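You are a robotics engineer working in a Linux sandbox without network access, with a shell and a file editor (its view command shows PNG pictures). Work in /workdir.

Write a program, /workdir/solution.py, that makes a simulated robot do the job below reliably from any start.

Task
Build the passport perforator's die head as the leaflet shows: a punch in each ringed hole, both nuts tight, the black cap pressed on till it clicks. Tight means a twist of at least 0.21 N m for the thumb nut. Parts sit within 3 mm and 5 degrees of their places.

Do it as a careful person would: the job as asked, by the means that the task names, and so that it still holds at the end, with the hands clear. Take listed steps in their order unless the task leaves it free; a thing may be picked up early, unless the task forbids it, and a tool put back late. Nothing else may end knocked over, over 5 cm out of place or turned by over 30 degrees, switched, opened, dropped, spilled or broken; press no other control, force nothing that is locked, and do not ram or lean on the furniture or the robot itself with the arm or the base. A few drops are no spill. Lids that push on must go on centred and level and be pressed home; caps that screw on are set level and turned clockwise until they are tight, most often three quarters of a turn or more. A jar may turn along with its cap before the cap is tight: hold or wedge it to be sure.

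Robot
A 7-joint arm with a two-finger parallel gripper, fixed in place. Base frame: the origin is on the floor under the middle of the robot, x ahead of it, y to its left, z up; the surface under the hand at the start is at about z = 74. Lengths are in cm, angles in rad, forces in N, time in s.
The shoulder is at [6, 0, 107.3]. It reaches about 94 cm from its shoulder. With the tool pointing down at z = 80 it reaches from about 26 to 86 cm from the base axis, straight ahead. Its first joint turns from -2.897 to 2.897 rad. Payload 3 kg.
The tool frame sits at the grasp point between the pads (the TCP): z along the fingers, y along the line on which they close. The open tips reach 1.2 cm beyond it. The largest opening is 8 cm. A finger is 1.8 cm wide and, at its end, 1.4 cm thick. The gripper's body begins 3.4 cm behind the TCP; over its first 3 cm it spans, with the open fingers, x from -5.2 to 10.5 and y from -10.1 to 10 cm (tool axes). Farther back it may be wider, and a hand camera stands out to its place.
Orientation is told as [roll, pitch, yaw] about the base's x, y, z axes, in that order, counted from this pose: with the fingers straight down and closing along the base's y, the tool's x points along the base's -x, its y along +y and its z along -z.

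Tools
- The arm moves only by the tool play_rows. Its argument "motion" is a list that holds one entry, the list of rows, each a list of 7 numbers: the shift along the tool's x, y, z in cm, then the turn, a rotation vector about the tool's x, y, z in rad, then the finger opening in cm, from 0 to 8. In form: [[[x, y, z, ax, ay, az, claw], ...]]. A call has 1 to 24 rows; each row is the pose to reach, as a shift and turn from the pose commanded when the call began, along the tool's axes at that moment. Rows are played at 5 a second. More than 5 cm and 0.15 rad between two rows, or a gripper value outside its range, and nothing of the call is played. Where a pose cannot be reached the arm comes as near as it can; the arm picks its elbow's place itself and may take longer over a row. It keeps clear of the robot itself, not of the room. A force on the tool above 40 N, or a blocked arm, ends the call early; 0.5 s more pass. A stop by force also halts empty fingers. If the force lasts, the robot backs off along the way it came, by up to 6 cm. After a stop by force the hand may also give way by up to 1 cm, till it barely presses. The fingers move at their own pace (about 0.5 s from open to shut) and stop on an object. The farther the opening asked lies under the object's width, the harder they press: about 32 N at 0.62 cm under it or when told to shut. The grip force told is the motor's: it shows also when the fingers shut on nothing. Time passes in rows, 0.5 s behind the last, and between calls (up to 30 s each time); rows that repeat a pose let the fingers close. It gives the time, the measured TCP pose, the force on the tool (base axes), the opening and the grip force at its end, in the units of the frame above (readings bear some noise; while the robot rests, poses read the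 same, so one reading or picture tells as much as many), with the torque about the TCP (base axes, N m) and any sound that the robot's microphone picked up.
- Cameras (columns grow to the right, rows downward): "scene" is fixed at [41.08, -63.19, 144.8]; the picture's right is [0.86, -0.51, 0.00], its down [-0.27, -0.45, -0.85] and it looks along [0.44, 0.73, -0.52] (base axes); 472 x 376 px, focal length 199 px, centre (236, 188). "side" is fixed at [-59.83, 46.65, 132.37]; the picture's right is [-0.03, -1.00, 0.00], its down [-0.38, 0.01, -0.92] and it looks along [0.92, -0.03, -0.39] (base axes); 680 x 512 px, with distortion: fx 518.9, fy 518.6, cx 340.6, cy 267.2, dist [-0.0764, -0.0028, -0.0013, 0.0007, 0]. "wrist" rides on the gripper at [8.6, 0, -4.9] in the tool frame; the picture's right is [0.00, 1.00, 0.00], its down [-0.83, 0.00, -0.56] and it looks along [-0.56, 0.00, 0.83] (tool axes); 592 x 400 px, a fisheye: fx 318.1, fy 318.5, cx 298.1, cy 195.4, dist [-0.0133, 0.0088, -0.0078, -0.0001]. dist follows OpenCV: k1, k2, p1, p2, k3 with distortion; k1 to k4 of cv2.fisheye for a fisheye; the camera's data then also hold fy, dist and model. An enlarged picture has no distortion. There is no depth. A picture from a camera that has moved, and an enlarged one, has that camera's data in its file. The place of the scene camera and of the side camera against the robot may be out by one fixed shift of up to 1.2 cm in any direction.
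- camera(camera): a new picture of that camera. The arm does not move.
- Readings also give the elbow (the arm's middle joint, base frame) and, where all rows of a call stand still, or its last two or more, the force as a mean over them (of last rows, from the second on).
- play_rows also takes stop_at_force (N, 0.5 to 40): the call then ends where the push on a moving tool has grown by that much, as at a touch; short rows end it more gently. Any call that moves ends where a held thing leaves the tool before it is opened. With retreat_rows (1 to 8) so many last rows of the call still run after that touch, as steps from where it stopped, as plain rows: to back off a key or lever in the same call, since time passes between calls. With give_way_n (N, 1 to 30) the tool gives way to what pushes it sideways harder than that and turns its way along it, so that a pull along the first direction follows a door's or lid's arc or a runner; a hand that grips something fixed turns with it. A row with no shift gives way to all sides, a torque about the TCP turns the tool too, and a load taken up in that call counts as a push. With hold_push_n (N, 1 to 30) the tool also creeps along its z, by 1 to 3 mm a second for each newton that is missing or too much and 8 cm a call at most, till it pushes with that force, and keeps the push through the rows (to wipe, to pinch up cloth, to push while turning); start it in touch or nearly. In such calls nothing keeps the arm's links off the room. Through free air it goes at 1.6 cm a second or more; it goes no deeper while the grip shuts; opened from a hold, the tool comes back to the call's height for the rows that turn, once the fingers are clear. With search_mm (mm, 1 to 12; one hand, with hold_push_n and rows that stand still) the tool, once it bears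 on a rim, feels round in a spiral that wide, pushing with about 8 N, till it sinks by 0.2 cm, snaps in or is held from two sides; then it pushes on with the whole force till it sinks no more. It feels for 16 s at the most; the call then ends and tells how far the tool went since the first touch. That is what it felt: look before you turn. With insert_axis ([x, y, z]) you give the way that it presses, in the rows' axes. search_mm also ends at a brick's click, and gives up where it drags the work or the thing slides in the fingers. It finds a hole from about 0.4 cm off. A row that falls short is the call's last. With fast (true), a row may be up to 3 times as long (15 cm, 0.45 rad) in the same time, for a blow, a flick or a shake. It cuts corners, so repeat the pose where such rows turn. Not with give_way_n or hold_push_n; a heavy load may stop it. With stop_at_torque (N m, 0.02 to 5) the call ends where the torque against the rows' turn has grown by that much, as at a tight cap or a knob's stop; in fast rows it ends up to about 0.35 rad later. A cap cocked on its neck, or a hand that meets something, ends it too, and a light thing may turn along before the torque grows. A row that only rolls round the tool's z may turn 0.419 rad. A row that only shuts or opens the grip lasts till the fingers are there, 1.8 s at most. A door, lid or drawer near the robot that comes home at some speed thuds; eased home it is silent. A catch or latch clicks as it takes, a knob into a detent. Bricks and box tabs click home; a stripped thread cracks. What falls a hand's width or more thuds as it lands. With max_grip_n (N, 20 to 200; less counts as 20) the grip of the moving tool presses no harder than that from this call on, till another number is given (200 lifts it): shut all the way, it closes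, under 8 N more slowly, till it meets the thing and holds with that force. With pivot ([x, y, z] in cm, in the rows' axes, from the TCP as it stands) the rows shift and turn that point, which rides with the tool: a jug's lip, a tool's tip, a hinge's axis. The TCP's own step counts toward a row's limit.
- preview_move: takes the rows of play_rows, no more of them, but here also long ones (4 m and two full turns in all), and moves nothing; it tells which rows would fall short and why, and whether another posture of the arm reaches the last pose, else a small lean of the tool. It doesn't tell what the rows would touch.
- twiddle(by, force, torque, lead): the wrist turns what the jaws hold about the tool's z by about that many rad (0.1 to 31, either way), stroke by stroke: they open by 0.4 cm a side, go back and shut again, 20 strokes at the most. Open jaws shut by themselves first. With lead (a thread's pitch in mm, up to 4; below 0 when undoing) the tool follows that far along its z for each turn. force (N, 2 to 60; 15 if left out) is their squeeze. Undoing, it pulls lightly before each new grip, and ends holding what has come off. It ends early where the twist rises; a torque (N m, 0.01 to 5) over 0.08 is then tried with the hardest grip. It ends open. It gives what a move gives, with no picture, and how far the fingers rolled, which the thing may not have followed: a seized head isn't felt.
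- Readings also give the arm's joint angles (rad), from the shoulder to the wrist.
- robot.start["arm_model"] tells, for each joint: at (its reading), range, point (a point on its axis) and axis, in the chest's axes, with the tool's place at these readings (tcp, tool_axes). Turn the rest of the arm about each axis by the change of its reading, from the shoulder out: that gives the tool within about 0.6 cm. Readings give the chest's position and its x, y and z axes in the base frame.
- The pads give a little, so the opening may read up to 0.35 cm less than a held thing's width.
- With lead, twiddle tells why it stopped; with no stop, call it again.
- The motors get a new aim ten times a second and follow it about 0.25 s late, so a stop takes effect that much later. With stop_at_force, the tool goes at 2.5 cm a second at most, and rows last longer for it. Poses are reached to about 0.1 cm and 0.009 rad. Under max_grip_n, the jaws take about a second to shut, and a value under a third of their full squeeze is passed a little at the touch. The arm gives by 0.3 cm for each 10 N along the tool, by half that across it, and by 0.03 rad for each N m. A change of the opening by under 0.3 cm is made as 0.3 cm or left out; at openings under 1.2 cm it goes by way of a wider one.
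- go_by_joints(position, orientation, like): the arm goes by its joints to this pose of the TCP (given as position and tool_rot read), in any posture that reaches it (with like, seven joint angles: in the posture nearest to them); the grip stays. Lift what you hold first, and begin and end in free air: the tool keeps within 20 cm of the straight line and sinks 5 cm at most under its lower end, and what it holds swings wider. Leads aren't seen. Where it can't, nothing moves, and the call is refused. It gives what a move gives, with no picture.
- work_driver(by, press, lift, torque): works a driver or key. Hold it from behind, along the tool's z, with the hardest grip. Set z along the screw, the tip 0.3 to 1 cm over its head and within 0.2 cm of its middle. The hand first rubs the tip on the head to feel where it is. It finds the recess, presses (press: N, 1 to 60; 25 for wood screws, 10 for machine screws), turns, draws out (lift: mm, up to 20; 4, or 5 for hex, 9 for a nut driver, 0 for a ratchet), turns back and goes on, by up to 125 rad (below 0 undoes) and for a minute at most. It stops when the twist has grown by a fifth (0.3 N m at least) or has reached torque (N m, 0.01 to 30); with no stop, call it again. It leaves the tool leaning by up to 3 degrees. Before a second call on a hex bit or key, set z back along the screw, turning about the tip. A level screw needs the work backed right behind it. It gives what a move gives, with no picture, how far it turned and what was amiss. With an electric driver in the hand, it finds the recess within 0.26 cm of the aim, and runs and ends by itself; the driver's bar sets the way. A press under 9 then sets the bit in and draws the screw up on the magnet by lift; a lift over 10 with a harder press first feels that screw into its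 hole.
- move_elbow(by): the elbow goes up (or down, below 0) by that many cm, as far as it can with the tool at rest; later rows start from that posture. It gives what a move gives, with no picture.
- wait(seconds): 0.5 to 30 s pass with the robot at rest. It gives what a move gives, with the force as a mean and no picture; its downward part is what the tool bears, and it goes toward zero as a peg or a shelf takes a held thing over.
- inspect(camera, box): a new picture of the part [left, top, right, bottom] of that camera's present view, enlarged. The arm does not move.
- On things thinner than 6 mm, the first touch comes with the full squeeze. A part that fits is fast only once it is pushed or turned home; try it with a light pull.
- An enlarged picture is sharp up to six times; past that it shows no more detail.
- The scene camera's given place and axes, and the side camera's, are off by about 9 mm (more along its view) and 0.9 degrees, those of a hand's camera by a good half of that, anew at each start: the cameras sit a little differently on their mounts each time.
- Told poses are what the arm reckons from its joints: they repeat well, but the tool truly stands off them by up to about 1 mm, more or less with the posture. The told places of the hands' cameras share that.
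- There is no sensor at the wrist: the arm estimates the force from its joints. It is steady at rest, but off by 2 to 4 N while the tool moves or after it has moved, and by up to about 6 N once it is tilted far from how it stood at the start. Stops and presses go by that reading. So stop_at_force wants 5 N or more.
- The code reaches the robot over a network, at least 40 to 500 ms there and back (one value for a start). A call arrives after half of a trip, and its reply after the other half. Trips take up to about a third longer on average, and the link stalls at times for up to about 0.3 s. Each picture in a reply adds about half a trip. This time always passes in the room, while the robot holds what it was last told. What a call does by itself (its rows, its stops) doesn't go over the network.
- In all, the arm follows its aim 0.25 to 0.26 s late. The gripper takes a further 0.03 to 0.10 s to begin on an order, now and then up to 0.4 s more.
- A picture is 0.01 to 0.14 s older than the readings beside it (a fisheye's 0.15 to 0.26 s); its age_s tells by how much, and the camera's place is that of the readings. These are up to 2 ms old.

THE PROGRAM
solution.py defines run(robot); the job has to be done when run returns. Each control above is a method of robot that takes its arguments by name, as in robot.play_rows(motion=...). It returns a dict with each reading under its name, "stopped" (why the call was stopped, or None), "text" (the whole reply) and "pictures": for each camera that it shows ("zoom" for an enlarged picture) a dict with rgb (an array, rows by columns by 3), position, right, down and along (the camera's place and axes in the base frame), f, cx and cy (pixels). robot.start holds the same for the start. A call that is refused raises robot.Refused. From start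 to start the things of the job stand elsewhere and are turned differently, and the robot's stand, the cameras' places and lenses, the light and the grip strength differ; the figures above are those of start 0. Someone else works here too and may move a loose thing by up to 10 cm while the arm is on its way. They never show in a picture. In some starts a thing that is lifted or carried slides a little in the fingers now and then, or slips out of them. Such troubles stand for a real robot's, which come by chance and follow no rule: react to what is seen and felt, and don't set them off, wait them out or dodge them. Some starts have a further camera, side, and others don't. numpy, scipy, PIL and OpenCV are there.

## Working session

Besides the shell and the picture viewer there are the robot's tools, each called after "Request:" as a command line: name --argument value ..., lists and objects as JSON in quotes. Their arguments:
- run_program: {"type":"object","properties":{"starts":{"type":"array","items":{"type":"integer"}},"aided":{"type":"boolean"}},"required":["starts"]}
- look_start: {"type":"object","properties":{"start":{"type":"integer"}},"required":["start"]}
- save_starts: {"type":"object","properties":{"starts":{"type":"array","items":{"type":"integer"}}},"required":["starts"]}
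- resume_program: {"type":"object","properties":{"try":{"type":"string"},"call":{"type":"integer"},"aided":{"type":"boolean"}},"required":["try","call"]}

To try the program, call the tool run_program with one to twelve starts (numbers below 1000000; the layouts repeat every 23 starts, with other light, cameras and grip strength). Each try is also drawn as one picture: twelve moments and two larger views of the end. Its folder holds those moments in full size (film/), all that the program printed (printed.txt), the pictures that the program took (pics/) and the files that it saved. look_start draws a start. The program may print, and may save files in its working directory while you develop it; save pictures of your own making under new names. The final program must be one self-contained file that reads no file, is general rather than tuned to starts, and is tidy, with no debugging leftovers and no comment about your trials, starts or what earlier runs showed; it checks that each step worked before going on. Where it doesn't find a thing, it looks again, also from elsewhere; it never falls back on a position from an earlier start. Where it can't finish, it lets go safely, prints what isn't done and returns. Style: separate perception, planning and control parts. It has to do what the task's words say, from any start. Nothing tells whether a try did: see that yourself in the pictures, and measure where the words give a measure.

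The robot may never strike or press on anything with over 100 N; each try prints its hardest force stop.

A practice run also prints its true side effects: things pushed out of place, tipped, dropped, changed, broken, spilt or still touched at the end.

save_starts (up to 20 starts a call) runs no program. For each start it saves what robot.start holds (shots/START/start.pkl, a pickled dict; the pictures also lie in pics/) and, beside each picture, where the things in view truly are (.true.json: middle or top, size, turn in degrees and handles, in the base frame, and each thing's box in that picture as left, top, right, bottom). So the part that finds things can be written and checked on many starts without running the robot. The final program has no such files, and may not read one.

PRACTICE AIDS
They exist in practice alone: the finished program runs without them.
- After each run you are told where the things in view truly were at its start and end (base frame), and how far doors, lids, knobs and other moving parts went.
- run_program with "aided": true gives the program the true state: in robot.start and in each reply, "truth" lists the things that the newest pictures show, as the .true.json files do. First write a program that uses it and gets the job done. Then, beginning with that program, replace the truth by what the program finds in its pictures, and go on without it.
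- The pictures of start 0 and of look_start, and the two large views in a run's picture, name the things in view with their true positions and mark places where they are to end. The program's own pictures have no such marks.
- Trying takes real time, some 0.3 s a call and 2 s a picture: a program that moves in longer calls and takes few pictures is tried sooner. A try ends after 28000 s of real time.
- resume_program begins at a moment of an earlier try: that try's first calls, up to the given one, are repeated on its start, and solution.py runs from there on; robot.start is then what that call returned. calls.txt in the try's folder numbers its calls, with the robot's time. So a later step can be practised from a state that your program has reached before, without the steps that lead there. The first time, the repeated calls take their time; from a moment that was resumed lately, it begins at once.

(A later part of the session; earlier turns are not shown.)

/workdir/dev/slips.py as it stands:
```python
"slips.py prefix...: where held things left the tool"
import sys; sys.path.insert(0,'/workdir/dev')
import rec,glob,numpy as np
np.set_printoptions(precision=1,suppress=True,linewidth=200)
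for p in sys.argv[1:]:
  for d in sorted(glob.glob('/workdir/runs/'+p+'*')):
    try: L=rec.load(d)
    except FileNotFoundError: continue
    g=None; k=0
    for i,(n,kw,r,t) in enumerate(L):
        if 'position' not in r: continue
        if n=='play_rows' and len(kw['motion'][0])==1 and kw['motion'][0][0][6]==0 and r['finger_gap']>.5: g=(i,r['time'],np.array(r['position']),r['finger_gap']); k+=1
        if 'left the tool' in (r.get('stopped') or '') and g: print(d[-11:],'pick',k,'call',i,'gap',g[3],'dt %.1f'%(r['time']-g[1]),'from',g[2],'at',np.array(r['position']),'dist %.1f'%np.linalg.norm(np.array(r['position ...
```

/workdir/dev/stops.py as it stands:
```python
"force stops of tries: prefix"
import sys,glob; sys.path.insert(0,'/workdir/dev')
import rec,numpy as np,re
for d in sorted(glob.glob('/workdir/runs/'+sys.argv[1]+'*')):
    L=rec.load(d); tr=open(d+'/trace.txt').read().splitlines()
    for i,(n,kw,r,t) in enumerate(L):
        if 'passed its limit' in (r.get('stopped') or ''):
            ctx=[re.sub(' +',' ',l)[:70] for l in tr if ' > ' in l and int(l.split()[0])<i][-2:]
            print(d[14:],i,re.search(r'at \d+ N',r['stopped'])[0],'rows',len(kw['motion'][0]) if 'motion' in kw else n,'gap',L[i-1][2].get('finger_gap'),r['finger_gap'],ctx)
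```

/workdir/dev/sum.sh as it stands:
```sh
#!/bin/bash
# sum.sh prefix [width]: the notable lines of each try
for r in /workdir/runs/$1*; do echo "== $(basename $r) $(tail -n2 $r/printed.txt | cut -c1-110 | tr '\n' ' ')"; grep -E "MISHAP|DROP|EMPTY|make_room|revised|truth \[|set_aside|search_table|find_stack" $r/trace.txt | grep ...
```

Request:
run_program --starts '[12,36,17,18,20,3,5,1,6,8]' --aided true

```text
start 12: the program ran to its end; ended at 1624 s after 611 calls; force stops 0; side effects: none; picture: runs/039_start12/film.png
truly, at the start (base frame, cm): die shoe middle [39.7, 45.7, 78.5], turned -61.0 degrees; die plate middle [1.6, 59.6, 75.3], turned -177.0 degrees; punch holder middle [10.1, 69.4, 75.9], turned -55.0 degrees; backing plate middle [15.3, 84.2, 75.6], turned -156.0 degrees; die punch middle [25.7, 26.5, 75.9], turned -68.0 degrees; die punch middle [70.4, 37.0, 75.9], turned 76.0 degrees; die punch middle [74.4, 29.5, 75.9], turned 140.0 degrees; die punch middle [18.3, 34.9, 75.9], turned 84.0 degrees; die punch middle [30.0, 37.7, 75.9], turned 152.0 degrees; die punch middle [37.2, 31.1, 75.9], turned -73.0 degrees; die punch middle [22.3, 24.9, 75.9], turned 144.0 degrees; die punch middle [29.4, 28.3, 75.9], turned 106.0 degrees; urethane spring middle [31.9, 22.7, 75.2], turned 9.0 degrees; urethane spring middle [42.8, 30.6, 75.2], turned 161.0 degrees; thumb nut middle [62.1, 33.8, 74.7], turned -60.0 degrees; thumb nut middle [47.0, 14.7, 74.7], turned 75.0 degrees
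truly, at the end (base frame, cm): die shoe middle [39.7, 45.7, 78.5], turned -61.0 degrees; die plate middle [39.8, 45.7, 76.1], turned 119.0 degrees; punch holder middle [39.8, 45.7, 79.4], turned -61.0 degrees; backing plate middle [15.3, 84.3, 75.6], turned -156.0 degrees; die punch middle [38.2, 44.8, 79.0], turned 1.0 degrees; die punch middle [40.2, 41.2, 79.0], turned 5.0 degrees; die punch middle [43.4, 42.8, 79.0], turned 164.0 degrees; die punch middle [43.0, 51.7, 74.5], turned 117.0 degrees; die punch middle [40.8, 43.8, 79.0], turned 87.0 degrees; die punch middle [41.4, 46.5, 79.0], turned 122.0 degrees; die punch middle [38.8, 47.5, 79.0], turned 175.0 degrees; die punch middle [39.3, 50.2, 79.0], turned -57.0 degrees; urethane spring middle [36.3, 51.9, 77.6], turned 42.0 degrees; urethane spring middle [43.1, 39.6, 77.6], turned -179.0 degrees; thumb nut middle [62.1, 33.8, 74.7], turned -60.0 degrees; thumb nut middle [47.0, 14.7, 74.7], turned 75.0 degrees
Stopped: the punch can't be grasped. Not done: seat a punch (1x), seat a backing plate (1x), seat a thumb nut (2x), run down a thumb nut (2x), tighten a thumb nut (2x), seat a cap (1x), press the cap home (1x).
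calls 611 sim 1624 real 1993 cpu 511 drops 0 MB 261

start 36: the program ran to its end; ended at 669 s after 289 calls; force stops 0; side effects: none; picture: runs/039_start36/film.png
truly, at the start (base frame, cm): die shoe middle [33.4, 52.5, 78.5], turned 140.0 degrees; die plate middle [-0.6, 60.8, 75.3], turned 27.0 degrees; punch holder middle [13.7, 45.5, 74.5], turned 38.0 degrees; backing plate middle [11.9, 82.9, 76.2], turned 125.0 degrees; die punch middle [17.4, 40.4, 75.9], turned 142.0 degrees; die punch middle [24.6, 46.0, 75.9], turned 114.0 degrees; die punch middle [21.5, 35.0, 75.9], turned -69.0 degrees; die punch middle [66.2, 26.8, 75.9], turned 115.0 degrees; die punch middle [39.5, 41.2, 75.9], turned -65.0 degrees; die punch middle [58.4, 20.6, 75.9], turned -92.0 degrees; die punch middle [45.9, 17.2, 75.9], turned -160.0 degrees; die punch middle [41.0, 11.3, 75.9], turned 166.0 degrees; urethane spring middle [36.3, 38.4, 75.2], turned -157.0 degrees; urethane spring middle [62.8, 39.7, 75.2], turned -72.0 degrees; thumb nut middle [56.6, 16.4, 74.7], turned 61.0 degrees; thumb nut middle [53.4, 10.9, 74.7], turned -169.0 degrees
truly, at the end (base frame, cm): die shoe middle [33.4, 52.5, 78.5], turned 140.0 degrees; die plate middle [33.4, 52.5, 76.1], turned -40.0 degrees; punch holder middle [33.4, 52.4, 79.4], turned -40.0 degrees; backing plate middle [11.9, 82.9, 76.2], turned 125.0 degrees; die punch middle [35.5, 48.3, 79.0], turned -159.0 degrees; die punch middle [32.3, 51.0, 79.0], turned -90.0 degrees; die punch middle [37.9, 51.1, 79.0], turned 77.0 degrees; die punch middle [29.1, 53.8, 79.0], turned -179.0 degrees; die punch middle [31.9, 53.8, 79.0], turned -35.0 degrees; die punch middle [31.4, 56.5, 79.0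], turned 91.0 degrees; die punch middle [35.0, 51.0, 79.0], turned -118.0 degrees; die punch middle [34.6, 53.8, 79.0], turned -86.0 degrees; urethane spring middle [28.1, 57.0, 77.6], turned -138.0 degrees; urethane spring middle [38.8, 48.0, 77.6], turned -47.0 degrees; thumb nut middle [56.6, 16.4, 74.7], turned 61.0 degrees; thumb nut middle [53.4, 10.9, 74.7], turned -169.0 degrees
Stopped: dev stop. Not done: seat a backing plate (1x), seat a thumb nut (2x), run down a thumb nut (2x), tighten a thumb nut (2x), seat a cap (1x), press the cap home (1x).
calls 289 sim 669 real 1082 cpu 141 drops 0 MB 215

start 17: the program ran to its end; ended at 940 s after 482 calls; force stops 2, the hardest at 135 N; side effects: none; picture: runs/039_start17/film.png
truly, at the start (base frame, cm): die shoe middle [34.9, 51.7, 78.5], turned -46.0 degrees; die plate middle [10.0, 56.7, 75.1], turned 22.0 degrees; punch holder middle [20.0, 44.8, 74.5], turned 57.0 degrees; backing plate middle [1.8, 76.5, 75.9], turned -39.0 degrees; die punch middle [61.7, 28.2, 75.9], turned -37.0 degrees; die punch middle [40.2, 56.5, 75.9], turned 32.0 degrees; die punch middle [59.0, 46.0, 75.9], turned 59.0 degrees; die punch middle [21.4, 69.1, 75.9], turned -48.0 degrees; die punch middle [55.0, 24.3, 75.9], turned -157.0 degrees; die punch middle [73.8, 35.8, 75.9], turned -83.0 degrees; die punch middle [50.5, 26.0, 75.9], turned -79.0 degrees; die punch middle [40.6, 39.7, 75.9], turned -8.0 degrees; urethane spring middle [43.0, 20.0, 75.2], turned 11.0 degrees; urethane spring middle [44.1, 29.8, 75.2], turned -125.0 degrees; thumb nut middle [31.6, 31.5, 74.7], turned 24.0 degrees; thumb nut middle [28.9, 40.7, 74.7], turned -88.0 degrees
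truly, at the end (base frame, cm): die shoe middle [35.0, 51.7, 78.5], turned -46.0 degrees; die plate middle [35.0, 51.8, 76.1], turned -46.0 degrees; punch holder middle [35.0, 51.7, 79.4], turned -46.0 degrees; backing plate middle [1.8, 76.5, 75.9], turned -39.0 degrees; die punch middle [36.4, 50.2, 79.0], turned -7.0 degrees; die punch middle [33.7, 50.4, 79.0], turned -10.0 degrees; die punch middle [33.5, 53.2, 79.0], turned -127.0 degrees; die punch middle [33.4, 56.0, 79.0], turned -179.0 degrees; die punch middle [36.3, 52.9, 79.0], turned 145.0 degrees; die punch middle [30.8, 53.5, 79.0], turned -126.0 degrees; die punch middle [36.7, 47.4, 79.0], turned -73.0 degrees; die punch middle [44.3, 61.1, 72.1], turned -160.0 degrees; urethane spring middle [30.1, 56.7, 77.6], turned 57.0 degrees; urethane spring middle [39.8, 46.6, 77.6], turned -110.0 degrees; thumb nut middle [31.6, 31.5, 74.7], turned 24.0 degrees; thumb nut middle [28.9, 40.7, 74.7], turned -88.0 degrees
Stopped: the punch can't be grasped. Not done: seat a punch (1x), seat a backing plate (1x), seat a thumb nut (2x), run down a thumb nut (2x), tighten a thumb nut (2x), seat a cap (1x), press the cap home (1x).
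calls 482 sim 940 real 1397 cpu 251 drops 0 MB 245

start 18: the program ran to its end; ended at 566 s after 284 calls; force stops 0; side effects: none; picture: runs/039_start18/film.png
truly, at the start (base frame, cm): die shoe middle [58.8, 45.3, 78.5], turned 131.0 degrees; die plate middle [20.3, 50.7, 74.6], turned 80.0 degrees; punch holder middle [31.3, 62.9, 75.9], turned -56.0 degrees; backing plate middle [44.2, 75.5, 75.1], turned 77.0 degrees; die punch middle [55.1, 29.6, 75.9], turned 142.0 degrees; die punch middle [82.0, 2.0, 75.9], turned -6.0 degrees; die punch middle [82.2, 14.5, 75.9], turned -142.0 degrees; die punch middle [48.8, 33.9, 75.9], turned 85.0 degrees; die punch middle [66.8, 23.4, 75.9], turned -152.0 degrees; die punch middle [87.0, 19.3, 75.9], turned 171.0 degrees; die punch middle [52.7, 34.9, 75.9], turned 139.0 degrees; die punch middle [62.5, 17.4, 75.9], turned 42.0 degrees; urethane spring middle [42.7, 46.9, 75.2], turned -91.0 degrees; urethane spring middle [48.6, 28.4, 75.2], turned 25.0 degrees; thumb nut middle [50.9, 16.2, 74.7], turned -89.0 degrees; thumb nut middle [74.3, 8.9, 74.7], turned -150.0 degrees
truly, at the end (base frame, cm): die shoe middle [58.8, 45.3, 78.5], turned 131.0 degrees; die plate middle [58.8, 45.3, 76.1], turned 131.0 degrees; punch holder middle [58.8, 45.2, 79.4], turned -49.0 degrees; backing plate middle [44.2, 75.5, 75.1], turned 77.0 degrees; die punch middle [57.4, 49.6, 79.0], turned 141.0 degrees; die punch middle [60.2, 43.7, 79.0], turned 76.0 degrees; die punch middle [60.3, 40.9, 79.0], turned 88.0 degrees; die punch middle [54.7, 47.1, 79.0], turned 96.0 degrees; die punch middle [60.2, 46.4, 79.0], turned 103.0 degrees; die punch middle [62.9, 43.3, 79.0], turned 136.0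 degrees; die punch middle [57.4, 44.1, 79.0], turned 116.0 degrees; die punch middle [57.4, 46.8, 79.0], turned -16.0 degrees; urethane spring middle [63.4, 40.0, 77.6], turned -120.0 degrees; urethane spring middle [54.2, 50.6, 77.6], turned 37.0 degrees; thumb nut middle [50.9, 16.2, 74.7], turned -89.0 degrees; thumb nut middle [74.3, 8.9, 74.7], turned -150.0 degrees
Stopped: dev stop. Not done: seat a backing plate (1x), seat a thumb nut (2x), run down a thumb nut (2x), tighten a thumb nut (2x), seat a cap (1x), press the cap home (1x).
calls 284 sim 566 real 931 cpu 114 drops 0 MB 213

start 20: the program ran to its end; ended at 663 s after 335 calls; force stops 0; side effects: none; picture: runs/039_start20/film.png
truly, at the start (base frame, cm): die shoe middle [47.9, 44.0, 78.5], turned 143.0 degrees; die plate middle [23.9, 37.4, 74.3], turned -33.0 degrees; punch holder middle [33.2, 57.1, 75.9], turned -11.0 degrees; backing plate middle [44.7, 31.1, 74.8], turned 140.0 degrees; die punch middle [35.6, 20.4, 75.9], turned 54.0 degrees; die punch middle [80.7, 16.7, 75.9], turned -169.0 degrees; die punch middle [48.4, 18.3, 75.9], turned 118.0 degrees; die punch middle [60.6, 6.9, 75.9], turned 75.0 degrees; die punch middle [62.4, 12.6, 75.9], turned -137.0 degrees; die punch middle [65.4, 33.8, 75.9], turned 174.0 degrees; die punch middle [64.4, 8.3, 75.9], turned -88.0 degrees; die punch middle [73.3, 9.7, 75.9], turned -131.0 degrees; urethane spring middle [39.3, 22.4, 75.2], turned -23.0 degrees; urethane spring middle [53.6, 6.2, 75.2], turned 103.0 degrees; thumb nut middle [53.5, 22.6, 74.7], turned -59.0 degrees; thumb nut middle [92.4, 14.4, 74.7], turned 136.0 degrees
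truly, at the end (base frame, cm): die shoe middle [47.9, 44.0, 78.5], turned 143.0 degrees; die plate middle [47.9, 44.0, 76.1], turned -37.0 degrees; punch holder middle [47.9, 44.0, 79.4], turned -37.0 degrees; backing plate middle [44.7, 31.1, 74.8], turned 140.0 degrees; die punch middle [46.8, 42.6, 79.0], turned 133.0 degrees; die punch middle [52.3, 42.9, 79.0], turned -82.0 degrees; die punch middle [43.5, 45.1, 79.0], turned 99.0 degrees; die punch middle [49.6, 42.7, 79.0], turned 77.0 degrees; die punch middle [45.7, 47.9, 79.0], turned 79.0 degrees; die punch middle [50.3, 40.0, 79.0], turned -28.0 degrees; die punch middle [46.2, 45.3, 79.0], turned 157.0 degrees; die punch middle [49.0, 45.3, 79.0], turned 26.0 degrees; urethane spring middle [42.3, 48.2, 77.6], turned -9.0 degrees; urethane spring middle [53.5, 39.8, 77.6], turned 152.0 degrees; thumb nut middle [53.5, 22.6, 74.7], turned -59.0 degrees; thumb nut middle [92.4, 14.4, 74.7], turned 136.0 degrees
Stopped: dev stop. Not done: seat a backing plate (1x), seat a thumb nut (2x), run down a thumb nut (2x), tighten a thumb nut (2x), seat a cap (1x), press the cap home (1x).
calls 335 sim 663 real 1106 cpu 121 drops 0 MB 208

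start 3: the program ran to its end; ended at 260 s after 112 calls; force stops 0; side effects: none; picture: runs/039_start3/film.png
truly, at the start (base frame, cm): die shoe middle [39.7, 35.7, 78.5], turned -116.0 degrees; die plate middle [20.0, 58.4, 75.6], turned -32.0 degrees; punch holder middle [34.4, 48.5, 74.5], turned 56.0 degrees; backing plate middle [27.4, 77.7, 76.2], turned -10.0 degrees; die punch middle [59.4, 45.1, 75.9], turned -123.0 degrees; die punch middle [73.0, 21.9, 75.9], turned 26.0 degrees; die punch middle [80.8, 40.7, 75.9], turned -146.0 degrees; die punch middle [68.8, 18.0, 75.9], turned -40.0 degrees; die punch middle [51.3, 32.6, 75.9], turned -120.0 degrees; die punch middle [67.8, 39.9, 75.9], turned -148.0 degrees; die punch middle [58.1, 21.6, 75.9], turned -96.0 degrees; die punch middle [49.9, 28.0, 75.9], turned -129.0 degrees; urethane spring middle [44.5, 56.9, 75.2], turned -161.0 degrees; urethane spring middle [60.7, 13.2, 75.2], turned 138.0 degrees; thumb nut middle [50.4, 22.1, 74.7], turned 147.0 degrees; thumb nut middle [54.6, 43.8, 74.7], turned -95.0 degrees
truly, at the end (base frame, cm): die shoe middle [39.7, 35.7, 78.5], turned -116.0 degrees; die plate middle [33.5, 39.1, 75.0], turned -116.0 degrees; punch holder middle [34.4, 48.5, 74.5], turned 56.0 degrees; backing plate middle [27.4, 77.7, 76.2], turned -10.0 degrees; die punch middle [59.4, 45.1, 75.9], turned -123.0 degrees; die punch middle [73.0, 21.9, 75.9], turned 26.0 degrees; die punch middle [80.8, 40.7, 75.9], turned -146.0 degrees; die punch middle [68.8, 18.0, 75.9], turned -40.0 degrees; die punch middle [51.3, 32.6, 75.9], turned -120.0 degrees; die punch middle [67.8, 39.9, 75.9], turned -148.0 degrees; die punch middle [58.1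, 21.6, 75.9], turned -96.0 degrees; die punch middle [49.9, 28.0, 75.9], turned -129.0 degrees; urethane spring middle [44.5, 56.9, 75.2], turned -161.0 degrees; urethane spring middle [60.7, 13.2, 75.2], turned 138.0 degrees; thumb nut middle [50.4, 22.1, 74.7], turned 147.0 degrees; thumb nut middle [54.6, 43.8, 74.7], turned -95.0 degrees
Stopped: the die plate can't be grasped. Not done: seat a die plate (1x), seat a spring (2x), seat a punch holder (1x), seat a punch (8x), seat a backing plate (1x), seat a thumb nut (2x), run down a thumb nut (2x), tighten a thumb nut (2x), seat a cap (1x), press the cap home (1x).
calls 112 sim 260 real 612 cpu 116 drops 0 MB 216

start 5: the program ran to its end; ended at 891 s after 446 calls; force stops 0; side effects: none; picture: runs/039_start5/film.png
truly, at the start (base frame, cm): die shoe middle [57.0, 34.5, 78.5], turned -39.0 degrees; die plate middle [27.0, 37.7, 74.3], turned -54.0 degrees; punch holder middle [43.3, 75.6, 74.5], turned 25.0 degrees; backing plate middle [53.5, 55.2, 75.8], turned -44.0 degrees; die punch middle [65.3, 25.3, 75.9], turned -45.0 degrees; die punch middle [43.7, 36.0, 75.9], turned 123.0 degrees; die punch middle [69.1, 34.2, 75.9], turned -99.0 degrees; die punch middle [73.8, -1.9, 75.9], turned -34.0 degrees; die punch middle [53.3, 15.5, 75.9], turned 147.0 degrees; die punch middle [58.9, 19.0, 75.9], turned 171.0 degrees; die punch middle [65.1, 39.8, 75.9], turned 37.0 degrees; die punch middle [49.8, 24.3, 75.9], turned 128.0 degrees; urethane spring middle [55.3, 9.4, 75.2], turned 76.0 degrees; urethane spring middle [83.5, 27.1, 75.2], turned -58.0 degrees; thumb nut middle [65.3, 15.4, 74.7], turned -135.0 degrees; thumb nut middle [75.9, 9.3, 74.7], turned 81.0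 degrees
truly, at the end (base frame, cm): die shoe middle [56.9, 34.5, 78.5], turned -39.0 degrees; die plate middle [57.0, 34.6, 76.1], turned -39.0 degrees; punch holder middle [57.0, 34.5, 79.4], turned -38.0 degrees; backing plate middle [56.9, 34.5, 81.7], turned -39.0 degrees; die punch middle [52.6, 35.7, 79.0], turned 115.0 degrees; die punch middle [61.4, 33.3, 79.0], turned 6.0 degrees; die punch middle [58.1, 35.9, 79.0], turned -140.0 degrees; die punch middle [54.7, 38.6, 79.0], turned 31.0 degrees; urethane spring middle [51.5, 39.0, 77.6], turned 115.0 degrees; urethane spring middle [62.4, 30.2, 77.6], turned -59.0 degrees; thumb nut middle [51.5, 38.9, 82.2], turned -82.0 degrees; thumb nut middle [62.4, 30.2, 82.2], turned -20.0 degrees; strike cap middle [56.9, 34.5, 82.4], turned 90.0 degrees; leaflet middle [74.9, 53.7, 87.3], turned -45.0 degrees; punch block middle [77.8, 21.2, 75.2], turned -45.0 degrees; die plate rest middle [37.1, 54.1, 74.7], turned -45.0 degrees
The die head is built.
calls 446 sim 891 real 1466 cpu 146 drops 0 MB 212

start 1: the program ran to its end; ended at 735 s after 350 calls; force stops 0; side effects: none; picture: runs/039_start1/film.png
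truly, at the start (base frame, cm): die shoe middle [24.6, 44.4, 78.5], turned -178.0 degrees; die plate middle [7.5, 53.9, 75.1], turned 43.0 degrees; punch holder middle [12.6, 71.2, 75.9], turned -45.0 degrees; backing plate middle [3.2, 70.7, 76.2], turned 136.0 degrees; die punch middle [64.2, 34.8, 75.9], turned -35.0 degrees; die punch middle [60.1, 31.1, 75.9], turned -77.0 degrees; die punch middle [70.5, 42.0, 75.9], turned 98.0 degrees; die punch middle [74.3, 50.4, 75.9], turned -2.0 degrees; die punch middle [33.7, 24.0, 75.9], turned 152.0 degrees; die punch middle [41.2, 36.5, 75.9], turned 130.0 degrees; die punch middle [46.5, 36.1, 75.9], turned -36.0 degrees; die punch middle [33.4, 64.6, 75.9], turned -78.0 degrees; urethane spring middle [42.5, 14.6, 75.2], turned 150.0 degrees; urethane spring middle [34.6, 56.4, 75.2], turned 178.0 degrees; thumb nut middle [48.1, 26.1, 74.7], turned 154.0 degrees; thumb nut middle [62.5, 24.0, 74.7], turned 9.0 degrees
truly, at the end (base frame, cm): die shoe middle [24.6, 44.4, 78.5], turned -178.0 degrees; die plate middle [24.7, 44.4, 76.1], turned 2.0 degrees; punch holder middle [24.6, 44.4, 79.4], turned 3.0 degrees; backing plate middle [21.3, 55.2, 74.8], turned -178.0 degrees; die punch middle [24.5, 46.2, 79.0], turned 30.0 degrees; die punch middle [24.7, 42.7, 79.0], turned -131.0 degrees; die punch middle [28.9, 42.9, 79.0], turned 54.0 degrees; die punch middle [28.7, 46.4, 79.0], turned 130.0 degrees; die punch middle [20.5, 42.5, 79.0], turned -96.0 degrees; die punch middle [20.3, 46.0, 79.0], turned 98.0 degrees; die punch middle [22.5, 44.4, 79.0], turned -60.0 degrees; die punch middle [26.7, 44.5, 79.0], turned -98.0 degrees; urethane spring middle [31.6, 44.7, 77.6], turned -156.0 degrees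; urethane spring middle [17.6, 44.2, 77.6], turned -155.0 degrees; thumb nut middle [48.1, 26.1, 74.7], turned 154.0 degrees; thumb nut middle [62.5, 24.0, 74.7], turned 9.0 degrees
Stopped: there is no free spot for the backing plate. Not done: seat a backing plate (1x), seat a thumb nut (2x), run down a thumb nut (2x), tighten a thumb nut (2x), seat a cap (1x), press the cap home (1x).
calls 350 sim 735 real 1251 cpu 177 drops 0 MB 215

start 6: the program ran to its end; ended at 795 s after 382 calls; force stops 0; side effects: none; picture: runs/039_start6/film.png
truly, at the start (base frame, cm): die shoe middle [38.9, 50.0, 78.5], turned 94.0 degrees; die plate middle [10.7, 62.9, 75.0], turned 101.0 degrees; punch holder middle [21.7, 69.8, 75.9], turned -42.0 degrees; backing plate middle [35.8, 79.5, 75.6], turned 57.0 degrees; die punch middle [59.2, 45.9, 75.9], turned -76.0 degrees; die punch middle [58.4, 7.0, 75.9], turned 160.0 degrees; die punch middle [47.2, 35.6, 75.9], turned -51.0 degrees; die punch middle [54.8, 15.3, 75.9], turned 32.0 degrees; die punch middle [71.5, 16.1, 75.9], turned 135.0 degrees; die punch middle [55.1, 27.3, 75.9], turned -71.0 degrees; die punch middle [55.9, 43.8, 75.9], turned -135.0 degrees; die punch middle [55.1, 51.8, 75.9], turned 25.0 degrees; urethane spring middle [38.1, 33.3, 75.2], turned 175.0 degrees; urethane spring middle [78.7, 40.6, 75.2], turned -172.0 degrees; thumb nut middle [61.0, 24.6, 74.7], turned 30.0 degrees; thumb nut middle [62.4, 14.3, 74.7], turned 48.0 degrees
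truly, at the end (base frame, cm): die shoe middle [38.9, 50.0, 78.5], turned 94.0 degrees; die plate middle [38.9, 50.0, 76.1], turned -86.0 degrees; punch holder middle [38.9, 50.0, 79.4], turned -86.0 degrees; backing plate middle [35.8, 79.4, 75.6], turned 57.0 degrees; die punch middle [37.4, 45.6, 79.0], turned 140.0 degrees; die punch middle [38.7, 52.1, 79.0], turned -115.0 degrees; die punch middle [37.1, 49.9, 79.0], turned 123.0 degrees; die punch middle [40.4, 54.4, 79.0], turned -73.0 degrees; die punch middle [39.1, 47.9, 79.0], turned -111.0 degrees; die punch middle [40.7, 50.1, 79.0], turned -108.0 degrees; die punch middle [43.7, 52.2, 74.5], turned 177.0 degrees; die punch middle [41.0, 45.9, 79.0], turned -8.0 degrees; urethane spring middle [38.3, 57.0, 77.6], turned -168.0 degrees; urethane spring middle [39.4, 43.0, 77.6], turned -91.0 degrees; thumb nut middle [61.0, 24.6, 74.7], turned 30.0 degrees; thumb nut middle [62.4, 14.3, 74.7], turned 48.0 degrees
Stopped: things have moved round the punch. Not done: seat a punch (1x), seat a backing plate (1x), seat a thumb nut (2x), run down a thumb nut (2x), tighten a thumb nut (2x), seat a cap (1x), press the cap home (1x).
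calls 382 sim 795 real 1229 cpu 224 drops 0 MB 222

start 8: the program ran to its end; ended at 1019 s after 443 calls; force stops 0; side effects: none; picture: runs/039_start8/film.png
truly, at the start (base frame, cm): die shoe middle [43.3, 38.9, 78.5], turned 132.0 degrees; die plate middle [19.6, 45.2, 75.2], turned 87.0 degrees; punch holder middle [28.6, 59.3, 75.9], turned -56.0 degrees; backing plate middle [31.6, 71.3, 76.1], turned -42.0 degrees; die punch middle [88.8, 26.2, 75.9], turned 168.0 degrees; die punch middle [57.4, 36.2, 75.9], turned -27.0 degrees; die punch middle [58.8, 26.2, 75.9], turned 43.0 degrees; die punch middle [57.0, 41.2, 75.9], turned 91.0 degrees; die punch middle [68.8, 3.5, 75.9], turned 148.0 degrees; die punch middle [45.9, 26.1, 75.9], turned 159.0 degrees; die punch middle [45.1, 16.9, 75.9], turned 86.0 degrees; die punch middle [59.8, 29.7, 75.9], turned -52.0 degrees; urethane spring middle [50.7, 49.6, 75.2], turned 43.0 degrees; urethane spring middle [55.6, 8.9, 75.2], turned -158.0 degrees; thumb nut middle [33.6, 33.7, 74.7], turned -38.0 degrees; thumb nut middle [51.6, 25.6, 74.7], turned -173.0 degrees
truly, at the end (base frame, cm): die shoe middle [43.4, 38.9, 78.5], turned 132.0 degrees; die plate middle [43.4, 38.9, 76.1], turned -49.0 degrees; punch holder middle [43.4, 38.9, 79.4], turned -48.0 degrees; backing plate middle [43.4, 38.9, 81.7], turned -49.0 degrees; die punch middle [47.5, 37.0, 79.0], turned 141.0 degrees; die punch middle [44.8, 37.3, 79.0], turned 174.0 degrees; die punch middle [42.1, 40.5, 79.0], turned -148.0 degrees; die punch middle [44.9, 34.6, 79.0], turned -178.0 degrees; die punch middle [44.8, 40.1, 79.0], turned -127.0 degrees; die punch middle [42.0, 43.3, 79.0], turned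 -19.0 degrees; die punch middle [39.3, 40.9, 79.0], turned -52.0 degrees; die punch middle [42.1, 37.8, 79.0], turned -87.0 degrees; urethane spring middle [48.1, 33.6, 77.6], turned 19.0 degrees; urethane spring middle [38.7, 44.1, 77.6], turned -116.0 degrees; thumb nut middle [38.8, 44.1, 82.2], turned -52.0 degrees; thumb nut middle [48.0, 33.6, 82.2], turned 92.0 degrees
The die head is built.
calls 443 sim 1019 real 1802 cpu 133 drops 0 MB 217
```

```bash
cd /workdir; export OMP_NUM_THREADS=1; python dev/stops.py 039 | cut -c1-300; python dev/slips.py 039; dev/sum.sh 039 190 12
```

```text
039_start17 237 at 135 N rows 4 gap 1.31 2.42 [' 231 441.6 > pick punch@[31.64 64.91 71.2 ] .', ' 233 459.0 > take punch@[31.67 64.91 71.2 ] w1.3 [31.67 64.91 75.55]/[']
039_start17 238 at 59 N rows 5 gap 2.42 0.0 [' 233 459.0 > take punch@[31.67 64.91 71.2 ] w1.3 [31.67 64.91 75.55]/[', ' 237 466.0 > recover None']
039_start18 pick 8 call 151 gap 1.22 dt 2.9 from [62.6 17.3 77.7] at [62.6 17.7 90. ] dist 12.3
/039_start3 pick 1 call 46 gap 5.59 dt 7.6 from [19.4 58.4 76.7] at [36.1 38.  86. ] dist 28.0
/039_start6 pick 8 call 177 gap 1.16 dt 3.1 from [55.8 43.8 77.8] at [44.9 48.7 85.3] dist 14.1
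== 039_start1 Stopped: there is no free spot for the backing plate. Not done: seat a backing plate (1x), seat a thumb nut (2 calls 350 sim 735 real 1251 cpu 177 drops 0 MB 215 
157 MISHAP the punch doesn't go home
258 EMPTY SEAT
258 MISHAP a part has left its seat
267 new punch@[23.18 44.57 80.2]T1.45 err [0.01 0.09 0.03]
274 > set_aside .
284 MISHAP things have moved round the punch
294 revised: gone punch@[23.74 53.23 74.3]T1.45 | new punch@[26.18 53.14 74.3]T1.45 err [0.06 0.03 0.03]
328 > set_aside .
329 MISHAP there is no free spot for the backing plate
330 > set_aside .
331 MISHAP there is no free spot for the backing plate
332 > set_aside .
== 039_start12 Stopped: the punch can't be grasped. Not done: seat a punch (1x), seat a backing plate (1x), seat a thumb nut  calls 611 sim 1624 real 1993 cpu 511 drops 0 MB 261 
156 DROP corridor [16.37 -4.3 4.]
165 new punch@[48.81 40.41 74.3]T1.45 err [0.01 0.08 0.03]
210 DROP corridor [4.83 -4.39 8.]
221 revised: gone punch@[48.81 40.41 74.3]T1.45 | new punch@[44.89 51.51 74.3]T1.45 err [0.03 0.15 0.03] punch@[48.69 40.47 74.3]T1.45 err [-0.14 0.16 0.03]
259 MISHAP things have moved round the punch
268 revised: gone punch@[44.89 51.51 74.3]T1.45 punch@[48.69 40.47 74.3]T1.45 | new punch@[44.85 51.54 74.3]T1.45 err [-0.01 0.17 0.03] | missing ['punch']
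268 truth [([50.2, 41.6, 74.5], 82)]
281 revised: gone punch@[44.85 51.54 74.3]T1.45 | new punch@[48.66 40.6 74.3]T1.45 err [-0.07 0.18 0.03] | missing ['punch']
281 truth [([43.0, 51.7, 74.5], 82)]
290 revised: gone punch@[48.66 40.6 74.3]T1.45 | new | missing ['punch']
290 truth [([43.0, 51.7, 74.5], 82), ([50.2, 41.6, 74.5], 82)]
305 new punch@[48.57 40.68 74.3]T1.45 err [-0.12 0.21 0.03] | missing ['punch']
== 039_start17 Stopped: the punch can't be grasped. Not done: seat a punch (1x), seat a backing plate (1x), seat a thumb nut  calls 482 sim 940 real 1397 cpu 251 drops 0 MB 245 
156 DROP corridor [19. -4.44 4.]
166 new punch@[43.39 51.64 74.] err [0.19 -0.16 0.]
208 DROP corridor [3.26 -4.26 4.]
217 new | missing ['punch']
217 truth [([32.6, 64.2, 73.1], 5)]
231 new punch@[31.64 64.91 71.2] err [0.14 -0.19 -0.1]
237 MISHAP the arm was stopped (stopped in row 2: the force on the tool passed its limit at 135 N (the readings are from after the stop); the commanded pose is now the measured one)
238 MISHAP the punch slipped out of the fingers
249 new | missing ['punch']
249 truth [([30.3, 66.6, 72.2], 5)]
262 new | missing ['punch']
262 truth [([29.8, 67.3, 72.1], 2)]
== 039_start18 Stopped: dev stop. Not done: seat a backing plate (1x), seat a thumb nut (2x), run down a thumb nut (2x), tigh calls 284 sim 566 real 931 cpu 114 drops 0 MB 213 
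151 MISHAP the punch slipped out of the fingers
161 new punch@[62.58 17.37 74.] err [0.08 -0.03 0.]
203 DROP corridor [-5.7 -4.45 10.]
212 new punch@[58.93 49.04 79.87] err [0.03 -0.06 -0.03]
== 039_start20 Stopped: dev stop. Not done: seat a backing plate (1x), seat a thumb nut (2x), run down a thumb nut (2x), tigh calls 335 sim 663 real 1106 cpu 121 drops 0 MB 208 
153 MISHAP the punch isn't in its seat
162 revised: gone punch@[50.34 40.02 77.17] | new punch@[48.28 37.47 79.55]T1.24 err [-0.05 -0.07 0.16]
197 DROP corridor [-2.24 -3.14 4.]
206 new punch@[52.75 50.14 74.] err [0.05 -0.06 0.]
250 DROP corridor [-4.24 -4.03 4.]
260 new punch@[50.75 50.98 74.] err [0.05 -0.02 0.]
== 039_start3 Stopped: the die plate can't be grasped. Not done: seat a die plate (1x), seat a spring (2x), seat a punch hol calls 112 sim 260 real 612 cpu 116 drops 0 MB 216 
46 MISHAP the die plate slipped out of the fingers
56 new die plate@[33.5 39.1 74.7]T0.17 err [0.04 -0.03 -0.01]
56 MISHAP the die plate can't be grasped
65 new
65 MISHAP the die plate can't be grasped
74 new
74 MISHAP the die plate can't be grasped
83 new
83 MISHAP the die plate can't be grasped
92 new
92 MISHAP the die plate can't be grasped
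101 new
== 039_start36 Stopped: dev stop. Not done: seat a backing plate (1x), seat a thumb nut (2x), run down a thumb nut (2x), tigh calls 289 sim 669 real 1082 cpu 141 drops 0 MB 215 
153 DROP corridor [-8.88 -3.97 4.]
163 new punch@[33.87 60.26 74.] err [0.07 -0.14 0.]
207 DROP corridor [-3.01 -3.14 4.]
216 new punch@[38.35 56.57 74.] err [0.05 -0.13 0.]
== 039_start5 The die head is built. calls 446 sim 891 real 1466 cpu 146 drops 0 MB 212 
132 > set_aside
150 new
150 DROP planted head ['punch@[41.91 36.68 74.3]T1.45']
290 DROP planted nut []
415 DROP planted cap []
== 039_start6 Stopped: things have moved round the punch. Not done: seat a punch (1x), seat a backing plate (1x), seat a thu calls 382 sim 795 real 1229 cpu 224 drops 0 MB 222 
177 MISHAP the punch slipped out of the fingers
187 new punch@[43.67 53.97 74.3]T1.45 err [-0.15 -0.11 0.03]
255 EMPTY SEAT
255 MISHAP a part has left its seat
264 new punch@[38.52 51.97 77.02] err [-0.14 -0.09 -0.08]
268 MISHAP things have moved round the punch
277 new
281 MISHAP things have moved round the punch
290 new
294 MISHAP things have moved round the punch
305 revised: gone punch@[43.73 53.97 74.3]T1.45 | new punch@[43.66 54. 74.3]T1.45 err [-0.18 -0.08 0.03]
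312 MISHAP things have moved round the punch
== 039_start8 The die head is built. calls 443 sim 1019 real 1802 cpu 133 drops 0 MB 217 
202 MISHAP the punch doesn't go home
```

```bash
cd /workdir && ls && cat dev/cfg.json && wc -l src/* && ls runs | tail -30
```

```text
dev
pics
runs
shots
solution.py
src
start0
tmp
{"12": {"plant": {"7": "corridor", "9": "corridor"}, "stop": 13}, "36": {"plant": {"7": "corridor", "9": "corridor"}, "stop": 13}, "17": {"plant": {"7": "corridor", "9": "corridor"}, "stop": 13}, "18": {"plant": {"7": "corridor", "9": "corridor"}, "stop": 13}, "20": {"plant": {"7": "corridor", "9": "corridor"}, "stop": 13}, "3": {"plant": {"6": "head", "14": "nut", "20": "cap"}}, "5": {"plant": {"6": "head", "14": "nut", "20": "cap"}}}     6 src/00_head.py
   111 src/10_geometry.py
   314 src/20_parts.py
   111 src/30_views.py
   174 src/35_fit.py
    72 src/37_calib.py
   101 src/40_detect.py
   335 src/45_scene.py
    86 src/50_kinematics.py
   370 src/55_plan.py
   129 src/60_arm.py
   527 src/70_job.py
  2336 total
035_start13
035_start14
035_start20
035_start32
035_start34
035_start36
035_start43
035_start9
036_start50
036_start51
036_start52
036_start53
036_start54
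036_start55
036_start56
036_start57
036_start58
036_start59
037_start0
038_start3
039_start1
039_start12
039_start17
039_start18
039_start20
039_start3
039_start36
039_start5
039_start6
039_start8
```

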